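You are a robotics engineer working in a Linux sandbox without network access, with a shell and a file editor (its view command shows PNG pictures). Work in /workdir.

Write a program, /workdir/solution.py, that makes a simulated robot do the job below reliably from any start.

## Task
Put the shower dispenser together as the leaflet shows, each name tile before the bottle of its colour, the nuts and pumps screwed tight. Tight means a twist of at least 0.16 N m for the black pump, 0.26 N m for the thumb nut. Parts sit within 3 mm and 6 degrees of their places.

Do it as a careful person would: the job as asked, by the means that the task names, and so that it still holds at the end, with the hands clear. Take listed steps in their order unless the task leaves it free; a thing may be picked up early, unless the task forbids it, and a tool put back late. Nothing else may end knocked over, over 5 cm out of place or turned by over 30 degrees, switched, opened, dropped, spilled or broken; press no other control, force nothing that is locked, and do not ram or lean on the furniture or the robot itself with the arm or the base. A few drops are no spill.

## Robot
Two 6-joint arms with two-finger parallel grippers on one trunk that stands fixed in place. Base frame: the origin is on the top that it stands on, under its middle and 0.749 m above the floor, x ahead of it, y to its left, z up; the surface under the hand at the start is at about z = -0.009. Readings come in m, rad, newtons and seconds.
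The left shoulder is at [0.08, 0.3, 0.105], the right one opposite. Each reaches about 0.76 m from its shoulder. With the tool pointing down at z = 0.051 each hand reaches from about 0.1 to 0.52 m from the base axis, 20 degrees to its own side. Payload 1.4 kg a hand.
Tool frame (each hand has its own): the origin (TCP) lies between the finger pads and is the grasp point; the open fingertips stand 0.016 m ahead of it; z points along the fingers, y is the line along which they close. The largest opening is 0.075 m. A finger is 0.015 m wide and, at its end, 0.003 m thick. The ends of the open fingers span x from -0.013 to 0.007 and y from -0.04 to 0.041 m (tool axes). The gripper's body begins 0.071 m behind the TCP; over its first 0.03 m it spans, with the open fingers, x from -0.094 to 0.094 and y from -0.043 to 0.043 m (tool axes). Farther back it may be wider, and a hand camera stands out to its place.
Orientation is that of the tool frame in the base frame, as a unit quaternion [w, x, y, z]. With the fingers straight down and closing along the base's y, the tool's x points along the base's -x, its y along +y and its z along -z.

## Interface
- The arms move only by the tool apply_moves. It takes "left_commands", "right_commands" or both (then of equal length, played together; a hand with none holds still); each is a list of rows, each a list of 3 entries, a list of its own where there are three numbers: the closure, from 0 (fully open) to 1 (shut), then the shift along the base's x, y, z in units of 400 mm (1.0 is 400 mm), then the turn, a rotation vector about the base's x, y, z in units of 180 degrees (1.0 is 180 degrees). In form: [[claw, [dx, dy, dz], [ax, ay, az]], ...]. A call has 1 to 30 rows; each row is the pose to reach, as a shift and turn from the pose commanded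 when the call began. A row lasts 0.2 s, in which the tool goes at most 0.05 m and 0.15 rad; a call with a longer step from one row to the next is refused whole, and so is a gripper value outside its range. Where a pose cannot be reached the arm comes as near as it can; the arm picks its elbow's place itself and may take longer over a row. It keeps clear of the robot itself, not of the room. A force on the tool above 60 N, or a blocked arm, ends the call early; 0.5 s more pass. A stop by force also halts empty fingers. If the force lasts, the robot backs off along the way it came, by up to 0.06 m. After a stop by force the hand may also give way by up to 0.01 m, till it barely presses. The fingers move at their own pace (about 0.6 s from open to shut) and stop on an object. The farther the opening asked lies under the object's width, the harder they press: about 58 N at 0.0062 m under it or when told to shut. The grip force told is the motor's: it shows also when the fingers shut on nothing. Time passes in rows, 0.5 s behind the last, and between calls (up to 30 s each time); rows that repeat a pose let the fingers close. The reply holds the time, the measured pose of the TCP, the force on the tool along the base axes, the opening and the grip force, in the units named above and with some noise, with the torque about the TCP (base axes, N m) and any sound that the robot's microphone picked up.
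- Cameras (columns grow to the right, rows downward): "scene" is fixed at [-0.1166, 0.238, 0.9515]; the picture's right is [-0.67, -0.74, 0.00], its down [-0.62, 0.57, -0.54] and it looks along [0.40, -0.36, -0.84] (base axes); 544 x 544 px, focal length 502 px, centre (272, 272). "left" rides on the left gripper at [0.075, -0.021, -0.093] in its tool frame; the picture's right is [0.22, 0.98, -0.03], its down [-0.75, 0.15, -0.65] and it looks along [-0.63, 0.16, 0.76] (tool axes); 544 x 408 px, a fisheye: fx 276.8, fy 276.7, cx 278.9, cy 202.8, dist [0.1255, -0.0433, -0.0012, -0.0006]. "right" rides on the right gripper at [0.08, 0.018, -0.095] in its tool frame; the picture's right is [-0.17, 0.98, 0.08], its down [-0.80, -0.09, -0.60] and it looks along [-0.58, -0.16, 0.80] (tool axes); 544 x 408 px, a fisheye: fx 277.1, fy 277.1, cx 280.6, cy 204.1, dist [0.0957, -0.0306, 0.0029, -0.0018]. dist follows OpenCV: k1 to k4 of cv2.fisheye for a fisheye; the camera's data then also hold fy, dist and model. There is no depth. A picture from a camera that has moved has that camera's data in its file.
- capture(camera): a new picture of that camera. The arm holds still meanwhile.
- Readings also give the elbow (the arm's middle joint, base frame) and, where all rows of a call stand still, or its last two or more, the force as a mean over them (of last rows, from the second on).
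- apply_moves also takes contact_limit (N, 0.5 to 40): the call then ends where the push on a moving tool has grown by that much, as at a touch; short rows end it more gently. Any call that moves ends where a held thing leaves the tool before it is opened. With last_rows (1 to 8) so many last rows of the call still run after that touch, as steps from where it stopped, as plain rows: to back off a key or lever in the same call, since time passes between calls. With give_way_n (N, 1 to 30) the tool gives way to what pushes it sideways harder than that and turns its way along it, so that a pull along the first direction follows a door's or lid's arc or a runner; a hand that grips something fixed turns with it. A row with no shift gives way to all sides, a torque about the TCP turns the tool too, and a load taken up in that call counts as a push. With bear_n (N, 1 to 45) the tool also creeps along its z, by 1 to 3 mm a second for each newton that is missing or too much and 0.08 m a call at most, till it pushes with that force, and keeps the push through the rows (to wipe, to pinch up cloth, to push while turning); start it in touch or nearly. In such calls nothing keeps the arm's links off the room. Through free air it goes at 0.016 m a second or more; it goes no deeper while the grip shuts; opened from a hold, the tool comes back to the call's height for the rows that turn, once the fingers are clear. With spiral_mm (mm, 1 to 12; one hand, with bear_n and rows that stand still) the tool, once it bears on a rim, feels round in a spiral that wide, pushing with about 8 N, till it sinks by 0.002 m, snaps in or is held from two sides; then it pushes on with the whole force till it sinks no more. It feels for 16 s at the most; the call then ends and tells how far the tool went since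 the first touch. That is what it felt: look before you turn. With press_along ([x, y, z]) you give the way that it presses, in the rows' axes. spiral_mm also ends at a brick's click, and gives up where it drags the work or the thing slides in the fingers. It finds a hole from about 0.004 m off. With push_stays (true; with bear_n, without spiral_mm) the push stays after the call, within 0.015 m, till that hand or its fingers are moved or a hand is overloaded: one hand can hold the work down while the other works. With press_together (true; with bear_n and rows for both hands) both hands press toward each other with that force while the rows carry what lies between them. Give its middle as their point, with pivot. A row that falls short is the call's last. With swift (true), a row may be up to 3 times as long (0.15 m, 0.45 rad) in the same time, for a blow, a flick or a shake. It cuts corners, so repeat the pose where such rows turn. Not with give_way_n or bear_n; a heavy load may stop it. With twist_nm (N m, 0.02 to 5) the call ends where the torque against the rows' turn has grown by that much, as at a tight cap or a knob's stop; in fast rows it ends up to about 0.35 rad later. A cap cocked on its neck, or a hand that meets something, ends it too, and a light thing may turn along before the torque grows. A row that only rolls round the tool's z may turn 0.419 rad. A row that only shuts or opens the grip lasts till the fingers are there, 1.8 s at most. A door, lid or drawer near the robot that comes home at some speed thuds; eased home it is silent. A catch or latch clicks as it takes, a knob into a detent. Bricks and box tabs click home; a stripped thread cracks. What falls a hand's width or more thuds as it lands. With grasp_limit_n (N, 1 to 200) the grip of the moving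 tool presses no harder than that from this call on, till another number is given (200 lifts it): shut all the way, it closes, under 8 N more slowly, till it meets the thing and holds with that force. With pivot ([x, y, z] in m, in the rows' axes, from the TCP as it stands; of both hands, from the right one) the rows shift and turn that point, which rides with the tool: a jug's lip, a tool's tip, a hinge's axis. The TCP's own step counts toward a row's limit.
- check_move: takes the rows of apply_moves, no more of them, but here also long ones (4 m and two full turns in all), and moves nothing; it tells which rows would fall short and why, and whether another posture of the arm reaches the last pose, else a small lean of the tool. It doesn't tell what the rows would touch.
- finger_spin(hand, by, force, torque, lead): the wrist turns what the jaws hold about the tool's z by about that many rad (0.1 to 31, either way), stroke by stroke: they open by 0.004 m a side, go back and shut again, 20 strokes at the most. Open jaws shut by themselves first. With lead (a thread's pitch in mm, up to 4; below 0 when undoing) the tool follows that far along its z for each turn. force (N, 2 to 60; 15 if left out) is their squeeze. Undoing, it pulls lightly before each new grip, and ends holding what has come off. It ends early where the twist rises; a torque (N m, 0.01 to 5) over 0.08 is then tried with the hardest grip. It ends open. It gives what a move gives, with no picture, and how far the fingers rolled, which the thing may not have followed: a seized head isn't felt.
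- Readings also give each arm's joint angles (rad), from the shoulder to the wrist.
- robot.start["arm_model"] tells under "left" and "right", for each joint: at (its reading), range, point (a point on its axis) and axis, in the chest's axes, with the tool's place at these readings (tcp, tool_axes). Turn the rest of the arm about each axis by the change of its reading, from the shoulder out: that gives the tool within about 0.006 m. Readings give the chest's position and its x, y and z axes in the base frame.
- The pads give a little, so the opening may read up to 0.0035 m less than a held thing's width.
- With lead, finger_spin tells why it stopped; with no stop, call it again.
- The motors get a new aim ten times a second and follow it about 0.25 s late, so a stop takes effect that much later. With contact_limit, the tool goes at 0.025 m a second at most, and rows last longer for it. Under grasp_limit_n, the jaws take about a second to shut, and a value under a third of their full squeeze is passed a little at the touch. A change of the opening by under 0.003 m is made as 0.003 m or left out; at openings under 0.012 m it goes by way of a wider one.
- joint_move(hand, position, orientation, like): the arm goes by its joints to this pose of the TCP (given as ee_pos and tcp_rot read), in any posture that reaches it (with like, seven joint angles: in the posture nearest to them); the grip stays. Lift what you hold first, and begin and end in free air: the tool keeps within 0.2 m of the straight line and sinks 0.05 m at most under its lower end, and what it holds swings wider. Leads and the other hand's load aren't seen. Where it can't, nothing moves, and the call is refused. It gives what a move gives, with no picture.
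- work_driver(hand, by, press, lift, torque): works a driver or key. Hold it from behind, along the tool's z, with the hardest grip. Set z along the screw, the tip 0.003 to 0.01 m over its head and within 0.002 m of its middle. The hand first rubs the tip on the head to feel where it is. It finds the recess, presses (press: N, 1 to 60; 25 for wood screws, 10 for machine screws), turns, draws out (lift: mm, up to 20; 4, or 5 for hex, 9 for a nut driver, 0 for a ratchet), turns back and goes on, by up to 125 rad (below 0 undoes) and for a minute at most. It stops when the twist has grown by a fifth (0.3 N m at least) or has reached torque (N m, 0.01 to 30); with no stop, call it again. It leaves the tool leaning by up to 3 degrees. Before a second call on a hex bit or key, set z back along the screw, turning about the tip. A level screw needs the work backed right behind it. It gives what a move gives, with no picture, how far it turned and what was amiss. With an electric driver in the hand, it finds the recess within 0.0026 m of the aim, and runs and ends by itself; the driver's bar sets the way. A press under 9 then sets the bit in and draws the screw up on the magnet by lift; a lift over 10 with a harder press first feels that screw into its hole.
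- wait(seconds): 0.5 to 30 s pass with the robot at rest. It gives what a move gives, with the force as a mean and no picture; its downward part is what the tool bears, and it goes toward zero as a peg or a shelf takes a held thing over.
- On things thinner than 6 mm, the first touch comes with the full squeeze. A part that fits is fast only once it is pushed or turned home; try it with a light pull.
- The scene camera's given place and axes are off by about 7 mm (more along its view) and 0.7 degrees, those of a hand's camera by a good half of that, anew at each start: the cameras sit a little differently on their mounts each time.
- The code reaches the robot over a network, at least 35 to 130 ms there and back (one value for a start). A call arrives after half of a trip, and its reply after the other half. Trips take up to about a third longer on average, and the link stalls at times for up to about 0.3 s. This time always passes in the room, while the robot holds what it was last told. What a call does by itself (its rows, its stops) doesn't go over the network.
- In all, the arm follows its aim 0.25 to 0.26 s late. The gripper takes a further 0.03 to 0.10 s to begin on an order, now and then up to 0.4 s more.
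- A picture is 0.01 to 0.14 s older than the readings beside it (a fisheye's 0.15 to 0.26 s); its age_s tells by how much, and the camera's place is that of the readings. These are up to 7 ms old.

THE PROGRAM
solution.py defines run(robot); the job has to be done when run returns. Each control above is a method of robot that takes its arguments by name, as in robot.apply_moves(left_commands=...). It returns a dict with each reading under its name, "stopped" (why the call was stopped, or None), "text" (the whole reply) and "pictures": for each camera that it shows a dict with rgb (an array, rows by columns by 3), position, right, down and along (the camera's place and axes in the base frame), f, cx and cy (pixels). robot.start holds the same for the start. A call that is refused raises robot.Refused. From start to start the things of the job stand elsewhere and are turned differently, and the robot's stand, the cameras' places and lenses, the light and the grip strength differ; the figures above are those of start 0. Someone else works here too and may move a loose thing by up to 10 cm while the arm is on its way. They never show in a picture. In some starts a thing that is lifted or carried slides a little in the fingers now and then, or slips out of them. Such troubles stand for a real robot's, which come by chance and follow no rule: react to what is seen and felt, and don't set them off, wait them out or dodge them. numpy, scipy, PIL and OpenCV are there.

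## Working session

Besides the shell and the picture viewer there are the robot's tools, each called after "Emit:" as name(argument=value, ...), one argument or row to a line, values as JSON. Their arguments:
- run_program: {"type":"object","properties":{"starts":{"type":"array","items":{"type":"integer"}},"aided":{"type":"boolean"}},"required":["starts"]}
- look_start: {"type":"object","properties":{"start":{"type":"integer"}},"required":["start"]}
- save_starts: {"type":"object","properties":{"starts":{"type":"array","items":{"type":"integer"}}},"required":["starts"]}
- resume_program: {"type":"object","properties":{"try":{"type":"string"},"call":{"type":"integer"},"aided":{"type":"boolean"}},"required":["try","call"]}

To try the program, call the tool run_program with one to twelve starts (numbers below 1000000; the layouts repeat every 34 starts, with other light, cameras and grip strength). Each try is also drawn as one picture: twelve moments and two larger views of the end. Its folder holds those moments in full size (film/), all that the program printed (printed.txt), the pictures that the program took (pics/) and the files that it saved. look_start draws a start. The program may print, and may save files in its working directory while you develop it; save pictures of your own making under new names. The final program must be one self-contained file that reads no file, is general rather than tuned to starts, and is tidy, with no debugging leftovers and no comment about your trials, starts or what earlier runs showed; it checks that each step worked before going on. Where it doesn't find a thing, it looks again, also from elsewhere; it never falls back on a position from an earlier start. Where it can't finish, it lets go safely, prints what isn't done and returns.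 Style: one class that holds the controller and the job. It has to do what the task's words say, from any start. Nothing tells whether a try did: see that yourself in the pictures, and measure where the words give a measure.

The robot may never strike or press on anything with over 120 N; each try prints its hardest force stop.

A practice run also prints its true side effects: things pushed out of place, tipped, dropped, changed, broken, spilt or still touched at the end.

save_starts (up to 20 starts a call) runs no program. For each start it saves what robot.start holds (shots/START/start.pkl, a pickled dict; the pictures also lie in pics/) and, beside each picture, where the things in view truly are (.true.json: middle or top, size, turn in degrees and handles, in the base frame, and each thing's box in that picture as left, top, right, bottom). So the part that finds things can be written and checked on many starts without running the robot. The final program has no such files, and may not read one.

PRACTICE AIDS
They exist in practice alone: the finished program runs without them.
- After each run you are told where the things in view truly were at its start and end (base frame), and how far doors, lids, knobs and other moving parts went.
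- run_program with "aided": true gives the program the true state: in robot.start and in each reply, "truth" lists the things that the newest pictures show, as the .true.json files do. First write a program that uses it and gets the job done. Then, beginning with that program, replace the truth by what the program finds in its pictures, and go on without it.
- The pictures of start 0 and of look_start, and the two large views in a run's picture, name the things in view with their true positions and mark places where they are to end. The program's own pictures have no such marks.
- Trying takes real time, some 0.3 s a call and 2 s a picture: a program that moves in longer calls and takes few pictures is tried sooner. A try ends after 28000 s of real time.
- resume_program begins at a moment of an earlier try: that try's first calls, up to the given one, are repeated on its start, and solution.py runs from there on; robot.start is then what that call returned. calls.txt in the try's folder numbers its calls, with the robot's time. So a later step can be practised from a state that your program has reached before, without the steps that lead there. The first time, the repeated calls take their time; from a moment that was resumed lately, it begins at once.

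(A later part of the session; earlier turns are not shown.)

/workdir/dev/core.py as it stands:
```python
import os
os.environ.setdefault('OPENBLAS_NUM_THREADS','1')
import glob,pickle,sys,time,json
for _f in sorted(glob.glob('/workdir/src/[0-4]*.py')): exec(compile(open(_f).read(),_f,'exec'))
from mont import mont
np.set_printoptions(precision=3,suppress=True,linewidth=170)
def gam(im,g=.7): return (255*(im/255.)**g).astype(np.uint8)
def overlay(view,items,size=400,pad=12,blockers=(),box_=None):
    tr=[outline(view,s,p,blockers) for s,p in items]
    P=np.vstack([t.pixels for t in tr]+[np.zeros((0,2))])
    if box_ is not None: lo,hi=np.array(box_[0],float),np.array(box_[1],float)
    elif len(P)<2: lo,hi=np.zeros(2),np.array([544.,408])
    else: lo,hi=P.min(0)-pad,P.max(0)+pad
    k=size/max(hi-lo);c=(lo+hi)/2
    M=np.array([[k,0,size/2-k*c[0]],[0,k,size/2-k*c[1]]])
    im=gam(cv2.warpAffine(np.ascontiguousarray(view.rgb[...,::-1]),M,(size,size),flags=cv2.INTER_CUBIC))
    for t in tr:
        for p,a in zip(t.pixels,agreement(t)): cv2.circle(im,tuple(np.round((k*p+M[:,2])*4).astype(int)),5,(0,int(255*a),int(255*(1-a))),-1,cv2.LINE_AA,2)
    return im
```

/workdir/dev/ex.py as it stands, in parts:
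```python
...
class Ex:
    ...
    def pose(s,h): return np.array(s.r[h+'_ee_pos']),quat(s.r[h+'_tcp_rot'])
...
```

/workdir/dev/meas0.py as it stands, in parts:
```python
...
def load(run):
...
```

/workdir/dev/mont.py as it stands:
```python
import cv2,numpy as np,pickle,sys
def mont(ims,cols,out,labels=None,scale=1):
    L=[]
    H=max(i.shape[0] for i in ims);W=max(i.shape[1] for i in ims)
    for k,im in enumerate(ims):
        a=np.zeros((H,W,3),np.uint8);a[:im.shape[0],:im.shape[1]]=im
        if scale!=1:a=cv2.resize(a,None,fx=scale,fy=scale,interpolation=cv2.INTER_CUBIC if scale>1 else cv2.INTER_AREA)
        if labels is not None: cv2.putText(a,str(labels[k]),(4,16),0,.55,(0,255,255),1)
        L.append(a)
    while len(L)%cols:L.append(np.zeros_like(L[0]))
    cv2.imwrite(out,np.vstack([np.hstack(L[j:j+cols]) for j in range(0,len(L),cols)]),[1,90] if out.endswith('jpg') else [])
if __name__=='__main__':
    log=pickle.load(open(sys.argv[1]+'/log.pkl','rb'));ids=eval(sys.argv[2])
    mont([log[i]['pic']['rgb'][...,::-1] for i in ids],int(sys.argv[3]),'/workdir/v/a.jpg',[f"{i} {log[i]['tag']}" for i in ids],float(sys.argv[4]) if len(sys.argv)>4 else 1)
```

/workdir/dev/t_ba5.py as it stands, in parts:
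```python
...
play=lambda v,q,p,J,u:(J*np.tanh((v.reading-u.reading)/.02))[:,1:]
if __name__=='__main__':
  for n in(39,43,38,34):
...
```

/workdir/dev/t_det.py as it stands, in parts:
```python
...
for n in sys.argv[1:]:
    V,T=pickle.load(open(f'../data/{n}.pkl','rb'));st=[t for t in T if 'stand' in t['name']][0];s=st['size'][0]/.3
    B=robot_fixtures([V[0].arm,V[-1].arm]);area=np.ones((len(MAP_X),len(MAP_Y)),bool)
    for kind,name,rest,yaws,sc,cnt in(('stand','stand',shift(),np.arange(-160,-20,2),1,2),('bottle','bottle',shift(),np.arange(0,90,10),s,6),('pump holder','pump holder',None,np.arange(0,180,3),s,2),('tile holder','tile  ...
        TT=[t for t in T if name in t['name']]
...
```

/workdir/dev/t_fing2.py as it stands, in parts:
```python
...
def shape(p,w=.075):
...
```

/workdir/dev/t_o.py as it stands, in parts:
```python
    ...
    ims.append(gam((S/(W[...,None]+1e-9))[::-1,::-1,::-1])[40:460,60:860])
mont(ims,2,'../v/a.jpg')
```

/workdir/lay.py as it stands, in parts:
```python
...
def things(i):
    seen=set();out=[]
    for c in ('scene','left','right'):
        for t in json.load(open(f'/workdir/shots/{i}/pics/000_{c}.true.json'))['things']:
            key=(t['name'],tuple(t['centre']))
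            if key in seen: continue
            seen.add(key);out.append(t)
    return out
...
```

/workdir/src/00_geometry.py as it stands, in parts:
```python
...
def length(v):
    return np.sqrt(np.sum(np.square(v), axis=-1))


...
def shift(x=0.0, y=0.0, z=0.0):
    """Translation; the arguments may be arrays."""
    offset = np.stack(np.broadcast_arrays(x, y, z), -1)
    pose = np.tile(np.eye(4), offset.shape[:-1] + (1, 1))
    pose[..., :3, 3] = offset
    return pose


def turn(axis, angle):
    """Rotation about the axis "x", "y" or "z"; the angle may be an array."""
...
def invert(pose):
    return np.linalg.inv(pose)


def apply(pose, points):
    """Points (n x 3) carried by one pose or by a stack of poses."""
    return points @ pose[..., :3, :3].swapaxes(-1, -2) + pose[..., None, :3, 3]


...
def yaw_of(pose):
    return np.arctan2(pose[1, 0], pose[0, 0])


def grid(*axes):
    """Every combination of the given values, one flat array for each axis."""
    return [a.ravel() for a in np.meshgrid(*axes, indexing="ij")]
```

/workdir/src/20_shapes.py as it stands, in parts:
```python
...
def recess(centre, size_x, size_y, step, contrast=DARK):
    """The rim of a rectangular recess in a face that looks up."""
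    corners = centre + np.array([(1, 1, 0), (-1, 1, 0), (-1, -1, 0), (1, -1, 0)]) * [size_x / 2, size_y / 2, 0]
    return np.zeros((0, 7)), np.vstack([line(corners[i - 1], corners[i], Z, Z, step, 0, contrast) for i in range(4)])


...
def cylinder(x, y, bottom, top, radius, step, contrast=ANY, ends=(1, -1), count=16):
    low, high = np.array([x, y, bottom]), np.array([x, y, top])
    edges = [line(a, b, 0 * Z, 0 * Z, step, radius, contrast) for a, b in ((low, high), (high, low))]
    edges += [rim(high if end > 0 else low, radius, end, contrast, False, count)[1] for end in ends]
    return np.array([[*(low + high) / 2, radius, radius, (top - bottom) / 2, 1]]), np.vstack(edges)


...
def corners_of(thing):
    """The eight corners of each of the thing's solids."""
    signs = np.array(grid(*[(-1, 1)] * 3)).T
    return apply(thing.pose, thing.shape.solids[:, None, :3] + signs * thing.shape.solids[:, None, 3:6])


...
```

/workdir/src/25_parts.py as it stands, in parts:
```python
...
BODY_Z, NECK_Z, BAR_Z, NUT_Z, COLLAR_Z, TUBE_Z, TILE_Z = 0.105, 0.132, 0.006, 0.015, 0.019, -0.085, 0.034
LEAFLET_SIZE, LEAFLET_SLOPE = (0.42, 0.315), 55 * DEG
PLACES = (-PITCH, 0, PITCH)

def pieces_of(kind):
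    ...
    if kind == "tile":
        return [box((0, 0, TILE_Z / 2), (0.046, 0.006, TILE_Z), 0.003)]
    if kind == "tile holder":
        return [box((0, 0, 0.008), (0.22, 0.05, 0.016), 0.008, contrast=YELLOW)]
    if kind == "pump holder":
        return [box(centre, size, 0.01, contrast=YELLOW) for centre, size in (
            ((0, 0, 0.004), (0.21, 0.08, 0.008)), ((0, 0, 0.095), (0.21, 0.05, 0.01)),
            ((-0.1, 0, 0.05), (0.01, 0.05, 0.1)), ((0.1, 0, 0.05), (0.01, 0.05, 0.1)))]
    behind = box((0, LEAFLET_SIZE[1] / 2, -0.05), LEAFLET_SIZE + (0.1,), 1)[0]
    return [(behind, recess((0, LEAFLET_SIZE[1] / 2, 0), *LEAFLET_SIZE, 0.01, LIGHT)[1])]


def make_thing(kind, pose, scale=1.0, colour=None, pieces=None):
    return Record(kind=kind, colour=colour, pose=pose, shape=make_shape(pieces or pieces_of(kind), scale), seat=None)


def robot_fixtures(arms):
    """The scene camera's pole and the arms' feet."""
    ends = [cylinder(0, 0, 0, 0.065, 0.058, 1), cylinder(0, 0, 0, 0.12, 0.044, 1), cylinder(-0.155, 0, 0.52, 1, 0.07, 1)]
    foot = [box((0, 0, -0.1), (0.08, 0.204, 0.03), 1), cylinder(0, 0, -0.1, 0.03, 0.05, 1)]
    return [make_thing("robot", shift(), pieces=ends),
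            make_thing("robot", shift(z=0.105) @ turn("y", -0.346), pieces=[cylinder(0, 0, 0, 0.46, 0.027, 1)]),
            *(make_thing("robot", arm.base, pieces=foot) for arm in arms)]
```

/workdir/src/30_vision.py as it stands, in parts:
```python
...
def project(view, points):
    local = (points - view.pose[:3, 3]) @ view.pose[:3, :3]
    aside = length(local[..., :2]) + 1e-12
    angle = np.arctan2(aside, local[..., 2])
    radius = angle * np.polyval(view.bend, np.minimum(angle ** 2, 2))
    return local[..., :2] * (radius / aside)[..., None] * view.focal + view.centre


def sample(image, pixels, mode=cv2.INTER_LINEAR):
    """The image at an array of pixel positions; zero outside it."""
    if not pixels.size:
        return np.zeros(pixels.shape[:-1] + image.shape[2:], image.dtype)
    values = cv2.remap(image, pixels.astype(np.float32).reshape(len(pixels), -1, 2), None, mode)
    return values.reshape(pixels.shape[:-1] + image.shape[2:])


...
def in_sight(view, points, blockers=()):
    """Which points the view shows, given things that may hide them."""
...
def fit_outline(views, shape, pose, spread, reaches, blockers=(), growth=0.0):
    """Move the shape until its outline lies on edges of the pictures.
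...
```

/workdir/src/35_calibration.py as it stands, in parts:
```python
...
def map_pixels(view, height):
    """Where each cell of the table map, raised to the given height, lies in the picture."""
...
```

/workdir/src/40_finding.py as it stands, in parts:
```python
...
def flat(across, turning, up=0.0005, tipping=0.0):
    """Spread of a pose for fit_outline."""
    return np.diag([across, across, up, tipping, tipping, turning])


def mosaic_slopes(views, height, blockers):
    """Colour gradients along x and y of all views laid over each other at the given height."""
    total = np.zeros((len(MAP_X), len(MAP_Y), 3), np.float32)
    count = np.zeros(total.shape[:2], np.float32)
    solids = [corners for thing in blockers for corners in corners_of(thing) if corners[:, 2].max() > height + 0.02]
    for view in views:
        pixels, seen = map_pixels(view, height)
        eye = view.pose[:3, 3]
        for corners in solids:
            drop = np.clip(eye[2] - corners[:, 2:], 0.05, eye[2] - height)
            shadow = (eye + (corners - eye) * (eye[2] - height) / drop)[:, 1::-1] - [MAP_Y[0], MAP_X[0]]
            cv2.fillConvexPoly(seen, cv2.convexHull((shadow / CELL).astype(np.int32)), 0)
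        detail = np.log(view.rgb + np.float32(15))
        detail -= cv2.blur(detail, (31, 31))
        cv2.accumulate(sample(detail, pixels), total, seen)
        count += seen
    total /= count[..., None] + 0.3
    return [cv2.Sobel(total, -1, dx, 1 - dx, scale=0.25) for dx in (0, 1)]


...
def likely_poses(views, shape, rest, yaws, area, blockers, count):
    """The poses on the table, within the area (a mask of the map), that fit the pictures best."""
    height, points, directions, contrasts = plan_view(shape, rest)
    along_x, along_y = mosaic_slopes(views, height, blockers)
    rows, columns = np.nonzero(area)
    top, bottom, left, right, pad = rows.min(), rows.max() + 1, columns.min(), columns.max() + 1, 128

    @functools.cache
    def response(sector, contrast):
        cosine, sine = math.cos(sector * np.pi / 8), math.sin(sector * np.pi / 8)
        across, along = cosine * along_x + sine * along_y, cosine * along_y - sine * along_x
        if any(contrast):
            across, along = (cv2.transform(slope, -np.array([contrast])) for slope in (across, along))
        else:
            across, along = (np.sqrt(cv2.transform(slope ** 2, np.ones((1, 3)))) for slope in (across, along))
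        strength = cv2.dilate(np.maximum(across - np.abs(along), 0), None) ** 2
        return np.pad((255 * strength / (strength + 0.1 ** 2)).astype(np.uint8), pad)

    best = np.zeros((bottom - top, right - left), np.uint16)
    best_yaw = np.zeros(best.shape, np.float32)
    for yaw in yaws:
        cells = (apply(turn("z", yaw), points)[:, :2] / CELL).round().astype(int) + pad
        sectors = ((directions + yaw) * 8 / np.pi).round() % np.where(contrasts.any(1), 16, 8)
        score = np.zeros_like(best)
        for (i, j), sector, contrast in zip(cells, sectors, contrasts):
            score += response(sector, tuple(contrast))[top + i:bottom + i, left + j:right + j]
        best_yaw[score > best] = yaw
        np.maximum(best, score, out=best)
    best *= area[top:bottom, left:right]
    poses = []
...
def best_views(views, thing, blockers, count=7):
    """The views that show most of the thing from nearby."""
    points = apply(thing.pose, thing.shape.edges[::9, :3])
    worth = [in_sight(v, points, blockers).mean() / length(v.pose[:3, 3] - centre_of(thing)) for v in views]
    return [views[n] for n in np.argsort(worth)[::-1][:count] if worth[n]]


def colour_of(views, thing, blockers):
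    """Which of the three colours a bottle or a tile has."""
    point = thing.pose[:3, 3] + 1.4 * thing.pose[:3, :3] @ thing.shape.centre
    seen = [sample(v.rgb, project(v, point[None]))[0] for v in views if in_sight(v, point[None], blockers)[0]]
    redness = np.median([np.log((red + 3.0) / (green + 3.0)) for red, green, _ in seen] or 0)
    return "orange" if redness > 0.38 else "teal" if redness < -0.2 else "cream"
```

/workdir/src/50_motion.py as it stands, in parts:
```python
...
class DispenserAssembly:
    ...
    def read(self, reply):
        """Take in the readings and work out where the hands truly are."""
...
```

```bash
cd /workdir/dev && cat > t_det2.py <<'E'
from core import *
cv2.setNumThreads(1)
def mosaic(V,h):
    L=[];
    tot=np.zeros((len(MAP_X),len(MAP_Y),3),np.float32);c=np.zeros(tot.shape[:2],np.float32)
    for v in V:
        p,s=map_pixels(v,h);cv2.accumulate(sample(v.rgb,p).astype(np.float32),tot,s);c+=s
    return gam((tot/(c[...,None]+1e-3)).astype(np.uint8)[...,::-1].copy())
if __name__=='__main__':
  ims=[]
  for n in sys.argv[1:]:
    V,T=pickle.load(open(f'../data/{n}.pkl','rb'));st=[t for t in T if 'stand' in t['name']][0];s=st['size'][0]/.3
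    B=robot_fixtures([V[0].arm,V[-1].arm]);area=np.ones((len(MAP_X),len(MAP_Y)),bool)
    for kind,name,rest,yaws,sc,cnt,h in(('bottle','bottle',shift(),np.arange(0,90,10),s,12,.105*s),('pump','black pump',shift(z=.0155*s)@turn('y',-np.pi/2),np.arange(0,360,5),s,12,.015)):
        th=make_thing(kind,shift(),sc);P=likely_poses(V,th.shape,rest,np.array(yaws)*DEG,area,B,cnt);im=mosaic(V,h)
        for k,p in enumerate(P): cv2.putText(im,str(k),(int((p[1,3]-MAP_Y[0])/CELL),int((p[0,3]-MAP_X[0])/CELL)),0,.5,(0,0,255),1)
        for t in T:
            if name in t['name']: cv2.circle(im,(int((t['centre'][1]-MAP_Y[0])/CELL),int((t['centre'][0]-MAP_X[0])/CELL)),35,(0,255,0),1)
        ims.append(im)
  mont(ims,2,'../v/a.jpg')
E
python t_det2.py 36 42 45
```

```text
(no output)
```

View /workdir/v/a.jpg

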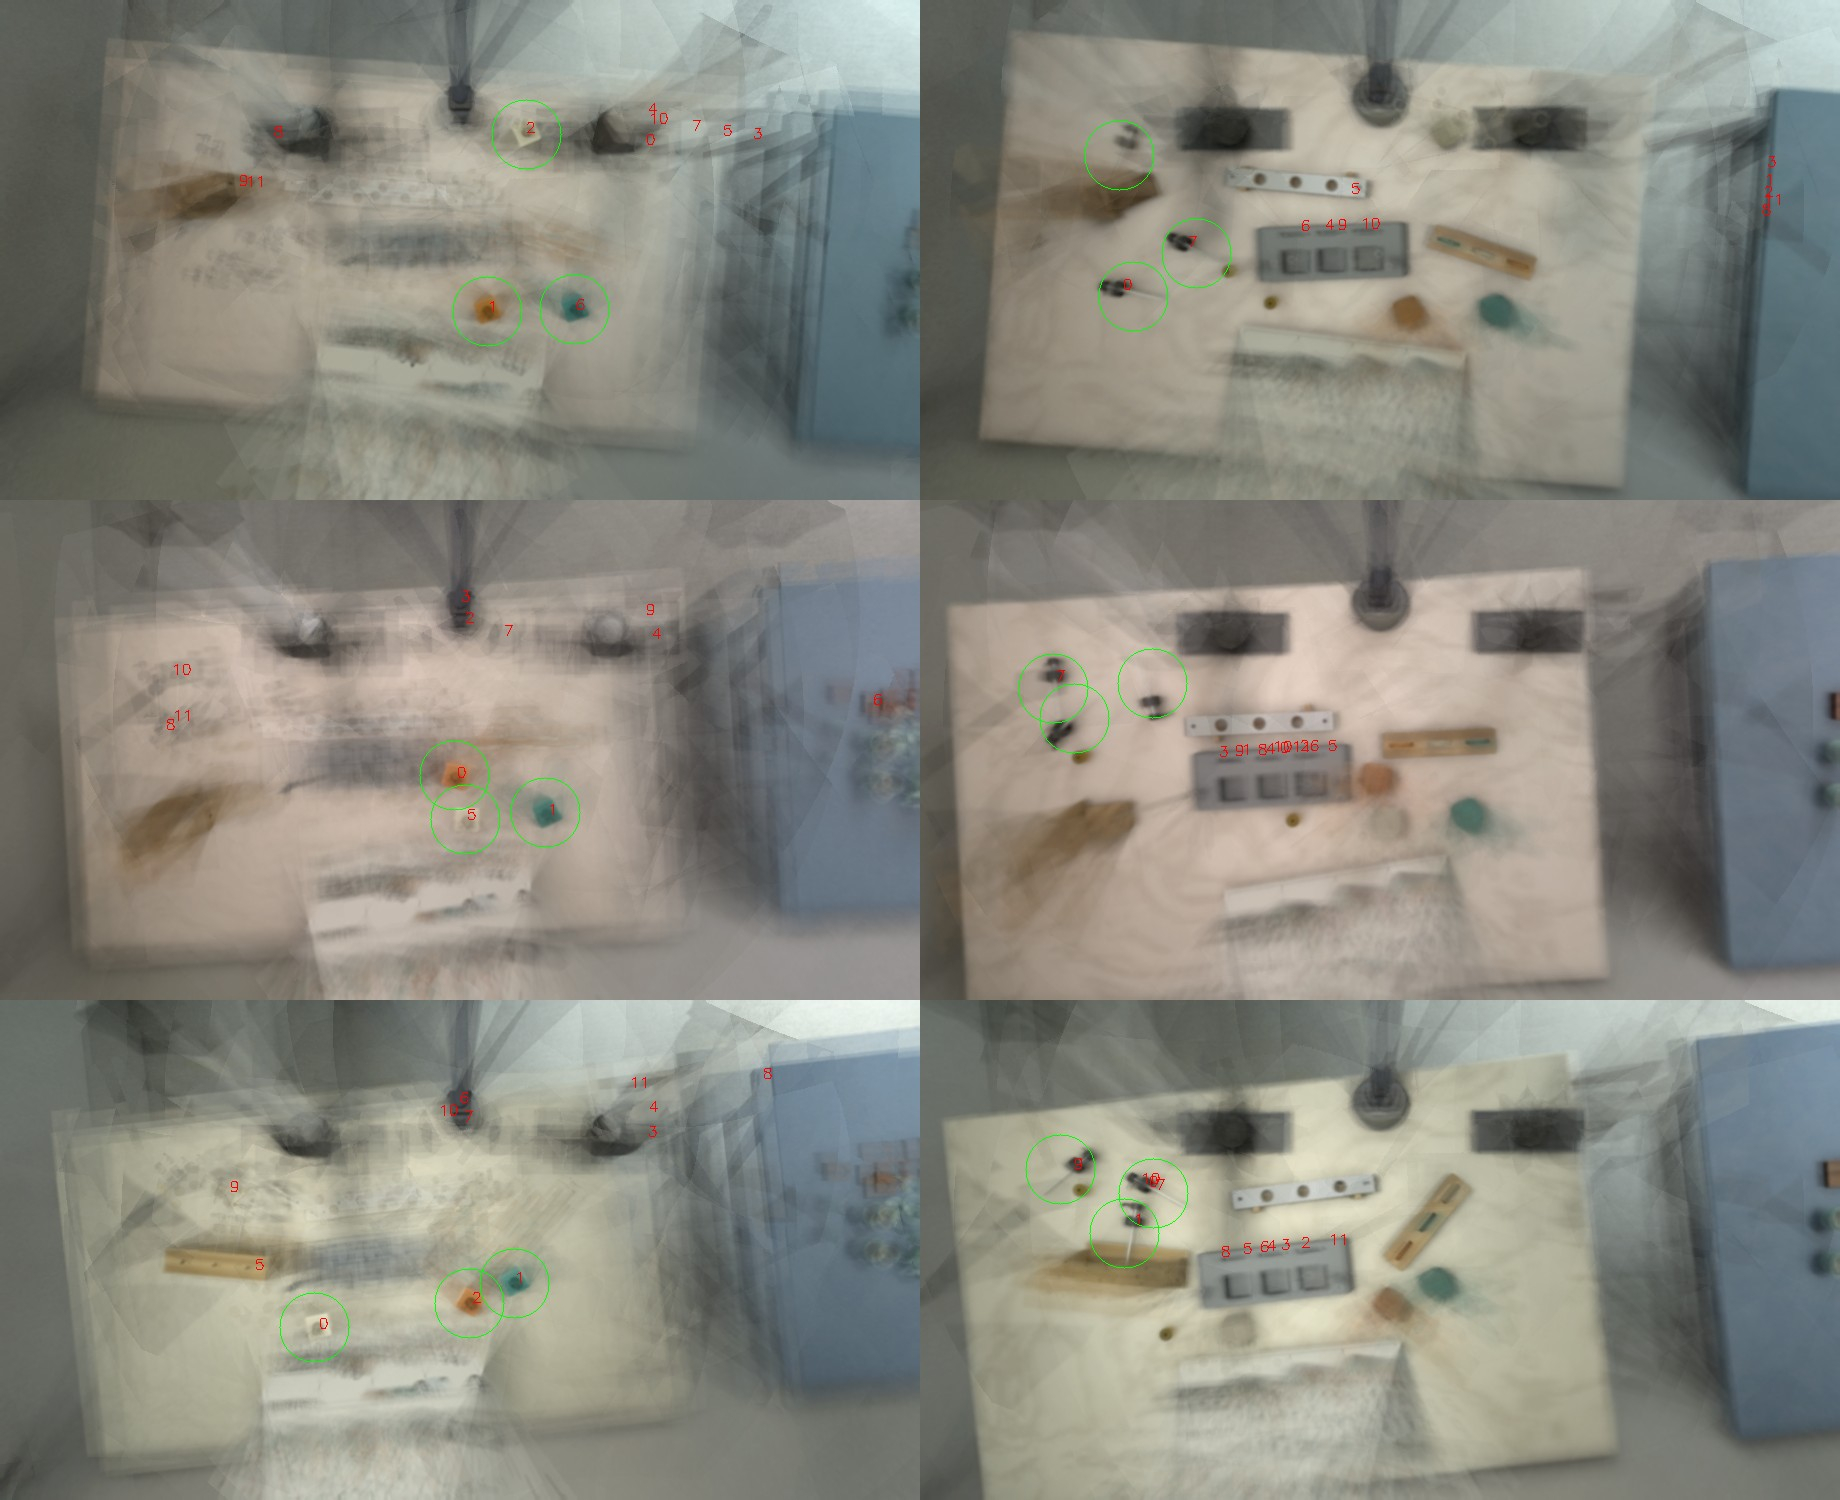

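```bash
cd /workdir/dev && cat > t_leaf.py <<'E'
from core import *
ims=[]
for n in (34,35,36,37,39,42):
    V,T=pickle.load(open(f'../data/{n}.pkl','rb'));st=[t for t in T if 'stand' in t['name']][0];s=st['size'][0]/.3
    L=[t for t in T if 'leaflet' in t['name']][0];print(n,round(s,3),np.array(L['size'])/s,L['foot_top_z'],L['yaw'],L['tilt'])
    P=shift(*L['centre'][:2])@turn('z',L['yaw']*DEG)@shift(0,-L['size'][1]/2,0)@turn('x',LEAFLET_SLOPE)
    th=make_thing('leaflet',P,s);v=best_views(V,th,[],2)
    ims+=[overlay(x,[(th.shape,P)],480,30) for x in v]
mont(ims,4,'../v/a.jpg')
E
python t_leaf.py
```

```text
34 1.08 [0.378 0.173 0.239] [-0.009, 0.248] -84.0 0Traceback (most recent call last):
  File "/workdir/dev/t_leaf.py", line 5, in <module>
    L=[t for t in T if 'leaflet' in t['name']][0];print(n,round(s,3),np.array(L['size'])/s,L['foot_top_z'],L['yaw'],L['tilt'])
      ~~~~~~~~~~~~~~~~~~~~~~~~~~~~~~~~~~~~~~~~^^^
IndexError: list index out of range
```

View /workdir/v/a.jpg

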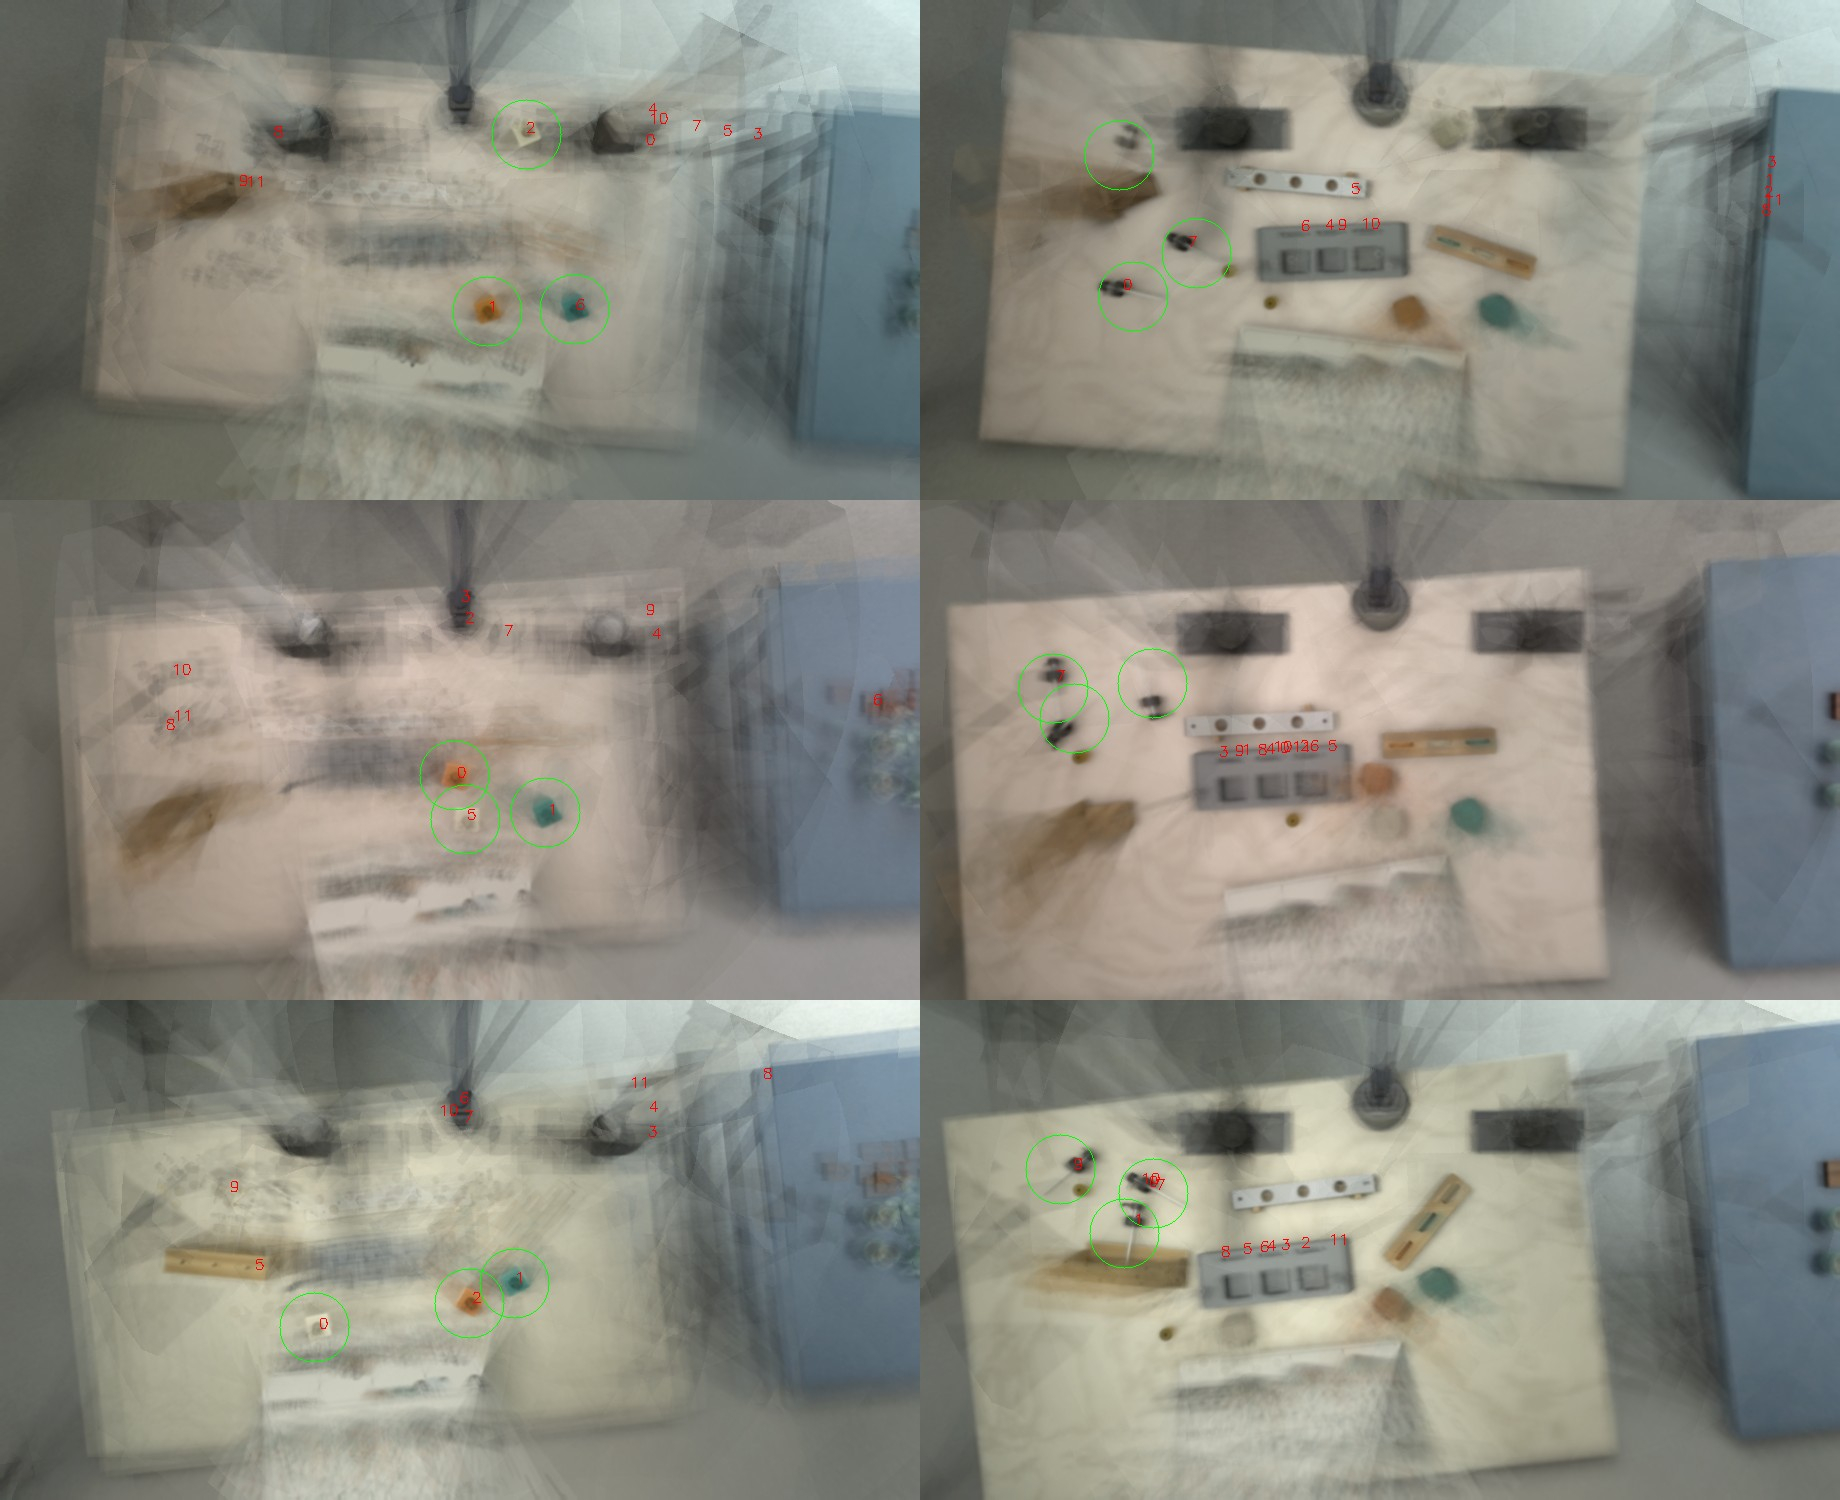

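```bash
cd /workdir/dev && cat > t_leaf.py <<'E'
from core import *
sys.path.insert(0,'..');import lay
for n in range(39):
    if n==7: continue
    T=lay.things(n);st=[t for t in T if 'stand' in t['name']];L=[t for t in T if 'leaflet' in t['name']]
    if st and L: print(n,round(st[0]['size'][0]/.3,2),L[0]['size'],end='; ')
ims=[]
for n in (34,35,36,37):
    V,T=pickle.load(open(f'../data/{n}.pkl','rb'))
    L=[t for t in T+lay.things(n) if 'leaflet' in t['name']][0];s=L['size'][0]/.42
    P=shift(*L['centre'][:2])@turn('z',L['yaw']*DEG)@shift(0,-L['size'][1]/2,0)@turn('x',LEAFLET_SLOPE)
    th=make_thing('leaflet',P,s);v=best_views(V,th,[],2)
    ims+=[overlay(x,[(th.shape,P)],400,30) for x in v]
mont(ims,4,'../v/a.jpg')
E
python t_leaf.py
```

```text
1 1.01 [0.397, 0.182, 0.25]; 2 0.96 [0.451, 0.207, 0.285]; 3 1.05 [0.409, 0.188, 0.259]; 6 1.01 [0.452, 0.207, 0.286]; 10 1.08 [0.436, 0.2, 0.275]; 11 0.99 [0.448, 0.205, 0.283]; 12 0.99 [0.423, 0.194, 0.267]; 14 0.95 [0.421, 0.193, 0.266]; 15 1.08 [0.405, 0.186, 0.256]; 16 0.94 [0.427, 0.196, 0.27]; 17 0.96 [0.445, 0.204, 0.281]; 18 1.03 [0.44, 0.202, 0.278]; 19 1.08 [0.405, 0.186, 0.256]; 20 0.99 [0.453, 0.208, 0.286]; 21 0.94 [0.435, 0.2, 0.275]; 24 1.05 [0.427, 0.196, 0.27]; 25 1.04 [0.396, 0.182, 0.25]; 26 0.94 [0.422, 0.194, 0.267]; 29 1.06 [0.447, 0.205, 0.282]; 31 1.07 [0.408, 0.187, 0.258]; 32 1.03 [0.388, 0.178, 0.245]; 33 1.03 [0.445, 0.204, 0.281]; 35 1.01 [0.397, 0.182, 0.25]; 36 0.96 [0.451, 0.207, 0.285]; 37 1.05 [0.409, 0.188, 0.259]; 
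```

View /workdir/v/a.jpg

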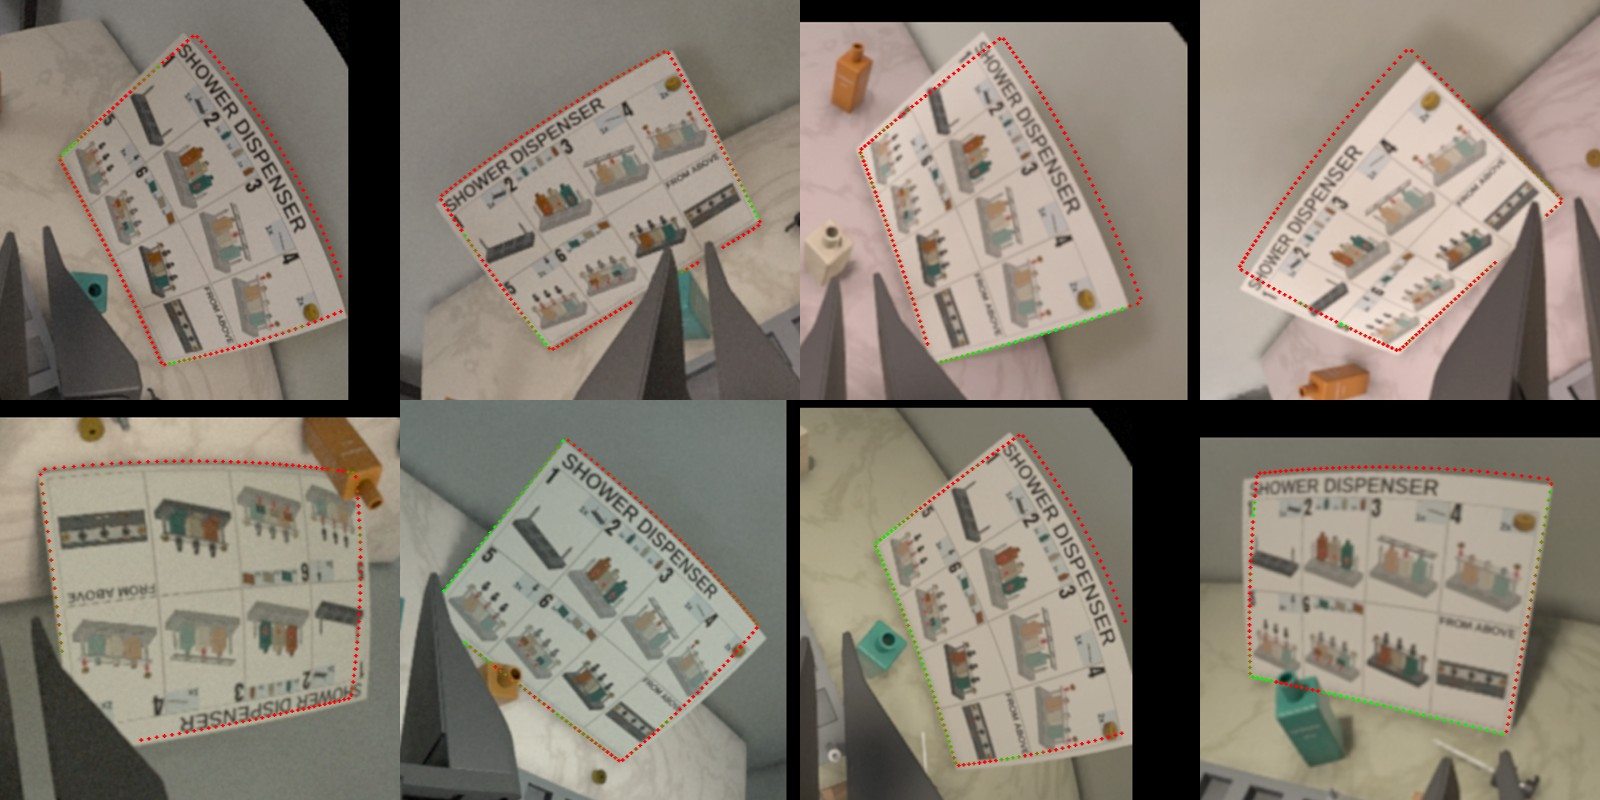

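```bash
cd /workdir && python - <<'E'
import lay,collections
c=collections.Counter()
for n in list(range(39))+[41]:
    if n==7: continue
    for t in lay.things(n): c[t['name'].split()[-1] if 'holder' not in t['name'] else t['name'],round(t['tilt']/5)*5]+=1
print(sorted(c.items()))
E
python - <<'E'
import re
p='/workdir/src/25_parts.py';s=open(p).read()
s=s.replace("LEAFLET_SIZE, LEAFLET_SLOPE = (0.42, 0.315), 55 * DEG\n","TABLE_SIZE, LEAFLET_SIZE, LEAFLET_SLOPE = (1.3, 0.85), (0.42, 0.32), 55 * DEG\n")
s=s.replace('''    behind = box((0, LEAFLET''','''    if kind == "bar rest":
        return [box((x, 0, 0.006), (0.02, 0.05, 0.012), 1) for x in (-0.09, 0.09)]
    if kind == "table":
        return [(box((0, 0, -0.02), TABLE_SIZE + (0.04,), 1)[0], recess(0 * Z, *TABLE_SIZE, 0.02, ANY)[1])]
    if kind == "walls":
        return [box(centre, (2, 2, 2), 9) for centre in ((-1.8, 0, 0), (1.75, 0, 0), (0, 1.42, 0))]
    behind = box((0, LEAFLET''')
s=s.replace('''def make_thing(''','''def rests_of(kind, scale):
    """The ways in which a thing may lie on the table, the usual one first."""
    return {
        "bottle": [shift(), shift(z=0.024 * scale) @ turn("y", 90 * DEG)],
        "bar": [shift(z=0.012 * scale), shift()],
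        "nut": [shift(), shift(z=0.013 * scale) @ turn("y", 90 * DEG)],
        "pump": [shift(z=0.018 * scale) @ turn("y", -98 * DEG)],
        "tile": [shift(z=0.003 * scale) @ turn("x", 90 * DEG), shift()],
        "pump holder": [shift(), shift(z=0.105 * scale) @ turn("y", 90 * DEG)],
    }.get(kind, [shift()])


def make_thing(''')
s=s.replace('''    ends = [cylinder(0, 0, 0, 0.065, 0.058, 1), cylinder(0, 0, 0, 0.12, 0.044, 1), cylinder(-0.155, 0, 0.52, 1, 0.07, 1)]
''','''    ends = [cylinder(x, 0, bottom, top, radius, 1) for x, bottom, top, radius in (
        (0, 0, 0.065, 0.058), (0, 0, 0.12, 0.044), (-0.155, 0.52, 1, 0.07))]
''')
open(p,'w').write(s)
p='/workdir/src/40_finding.py';s=open(p).read()
s=s.replace('''    top, bottom, left, right, pad = rows.min(), rows.max() + 1, columns.min(), columns.max() + 1, 128
''','''    top, bottom, left, right = rows.min(), rows.max() + 1, columns.min(), columns.max() + 1
    pad = int(length(points).max() / CELL) + 2
''')
s=s.replace('''def mosaic_slopes(''','''def paint(mask, points, value):
    """Fill the points' hull in a mask of the table map."""
    cells = (points[:, 1::-1] - [MAP_Y[0], MAP_X[0]]) / CELL
    cv2.fillConvexPoly(mask, cv2.convexHull(cells.astype(np.int32)), value)


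def bare_area(table, things):
    """A mask of the map: the table less what stands on it."""
    area = np.full((len(MAP_X), len(MAP_Y)), table is None, np.uint8)
    if table:
        paint(area, corners_of(table)[0], 1)
    for corners in itertools.chain(*map(corners_of, things)):
        if corners[:, 2].min() < 0.02 and corners[:, 2].max() > 0.0135:
            paint(area, corners, 0)
    return cv2.erode(area, np.ones((5, 5), np.uint8))


def mosaic_slopes(''')
s=s.replace('''            shadow = (eye + (corners - eye) * (eye[2] - height) / drop)[:, 1::-1] - [MAP_Y[0], MAP_X[0]]
            cv2.fillConvexPoly(seen, cv2.convexHull((shadow / CELL).astype(np.int32)), 0)
''','''            paint(seen, eye + (corners - eye) * (eye[2] - height) / drop, 0)
''')
s=s.replace('''    for yaw in yaws:
        cells''','''    for yaw in np.arange(*yaws, 2.5 / pad):
        cells''')
s=s[:s.index('def colour_of')]+'''def redness(rgb):
    rgb = rgb + 3.0
    return np.log(rgb[..., 0] / rgb[..., 1])


def redness_of(views, thing, blockers):
    """A number that is high for orange, middling for cream and low for teal."""
    points = apply(thing.pose, thing.shape.centre + np.outer([-0.3, 0, 0.3], thing.shape.high) * [1, 1, 0.7])
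    seen = [redness(sample(v.rgb, project(v, points)))[in_sight(v, points, blockers)] for v in views]
    return np.median(np.concatenate(seen + [[0]]))


def colour_order(views, leaflet, blockers):
    """The colours of the bottles from left to right, as step 2 of the leaflet shows them."""
    spots = apply(leaflet.pose, np.array([(-0.36, 0.64, 0), (-0.26, 0.625, 0), (-0.16, 0.61, 0)]) * leaflet.shape.high)
    seen = [redness(sample(v.rgb, project(v, spots))) for v in views if in_sight(v, spots, blockers).all()]
    return seen
'''
open(p,'w').write(s)
E
cat > dev/t_det.py <<'E'
from core import *
cv2.setNumThreads(1)
ims=[]
for n in sys.argv[1:]:
    V,T=pickle.load(open(f'../data/{n}.pkl','rb'));st=[t for t in T if 'stand' in t['name']][0];s=st['size'][0]/.3
    B=robot_fixtures([V[0].arm,V[-1].arm]);t0=time.time()
    th=make_thing('table',shift());P=likely_poses(V,th.shape,shift(),(-2.7,-.45),bare_area(None,[]),B,1)[0]
    f=fit_outline(V[::2],th.shape,P,flat(.02,.03),[.03,.015,.008],B,.02);th.pose=f.pose
    S=invert(f.pose)@shift(*st['centre'])@turn('z',st['yaw']*DEG)
    print(n,'table %.2f %.3f'%(f.share,f.factor),'stand',S[:2,3],'%.0f'%(yaw_of(S)/DEG),'%.1fs'%(time.time()-t0),end=' ')
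    R=[]
    for x,y in zip(*grid((-.06,0,.06),(.17,.21))):
        L=make_thing('leaflet',th.pose@shift(x,y,.002)@turn('x',LEAFLET_SLOPE))
        R.append(fit_outline(best_views(V,L,B),L.shape,L.pose,flat(.04,.15,.002,.01),[.04,.03,.02,.01,.006],B,.05))
    g=max(R,key=lambda f:f.share);S=invert(f.pose)@g.pose;print('leaf',np.array([r.share for r in R]).round(2),'%.3f'%(g.factor*.42),S[:3,3],'%.0f %.1f'%(yaw_of(S)/DEG,np.arccos(S[2,2])/DEG),'%.1fs'%(time.time()-t0))
    L=make_thing('leaflet',g.pose,g.factor);x,y=np.meshgrid(np.linspace(-1,1,400),np.linspace(1,0,300));pts=apply(L.pose,np.stack([x,y,0*x],-1)*L.shape.high)
    vs=best_views(V,L,B,5);ims.append(gam(np.median([sample(v.rgb,project(v,pts)) for v in vs],0).astype(np.uint8)[...,::-1]))
mont(ims,5,'../v/a.jpg')
E
cd dev; python t_det.py 34 35 36 37 38 39 40 42 43 45
```

```text
[(('bar', 0), 39), (('bottle', 0), 117), (('leaflet', 0), 25), (('nut', 0), 76), (('pump', 90), 62), (('pump', 95), 6), (('pump', 100), 47), (('pump', 105), 1), (('pump holder', 0), 27), (('pump holder', 90), 10), (('rest', 0), 26), (('stand', 0), 39), (('tile', 0), 115), (('tile holder', 0), 33)]
34 table 0.49 1.001 stand [ 0.    -0.042] 0 1.5s leaf [0.65 0.42 0.45 0.44 0.18 0.35] 0.383 [-0.087  0.17   0.009] 5 59.7 2.0s
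35 table 0.56 0.996 stand [-0.003 -0.055] -4 1.5s leaf [0.53 0.36 0.56 0.56 0.74 0.45] 0.372 [0.018 0.183 0.005] 2 59.9 2.0s
36 table 0.47 1.006 stand [-0.034 -0.02 ] 6 1.6s leaf [0.54 0.23 0.24 0.26 0.35 0.24] 0.426 [-0.074  0.157  0.005] -4 60.5 2.1s
37 table 0.57 0.999 stand [-0.012 -0.029] 2 1.6s leaf [0.47 0.48 0.56 0.67 0.69 0.69] 0.383 [0.055 0.174 0.007] -2 59.7 2.1s
38 table 0.54 0.997 stand [ 0.003 -0.032] -0 1.5s leaf [0.5  0.5  0.55 0.42 0.7  0.69] 0.366 [0.067 0.187 0.008] -2 60.0 2.0s
39 table 0.53 0.989 stand [ 0.018 -0.028] 5 1.6s leaf [0.15 0.1  0.12 0.08 0.1  0.09] 0.368 [-0.049  0.159  0.001] 8 52.9 2.1s
40 table 0.53 0.993 stand [ 0.005 -0.037] -0 1.6s leaf [0.52 0.51 0.59 0.53 0.26 0.29] 0.421 [0.006 0.18  0.007] 2 59.6 2.1s
42 table 0.54 0.998 stand [ 0.002 -0.042] -0 1.6s leaf [0.53 0.48 0.52 0.44 0.41 0.39] 0.421 [-0.005  0.176  0.01 ] 6 59.9 2.1s
43 table 0.52 0.994 stand [ 0.045 -0.019] -18 1.5s leaf [0.69 0.47 0.71 0.74 0.48 0.48] 0.377 [-0.041  0.204  0.01 ] -1 59.9 2.0s
45 table 0.53 0.990 stand [ 0.004 -0.038] -0 1.7s leaf [0.32 0.23 0.47 0.23 0.31 0.32] 0.418 [-0.018  0.123  0.008] -4 60.0 2.2s
```

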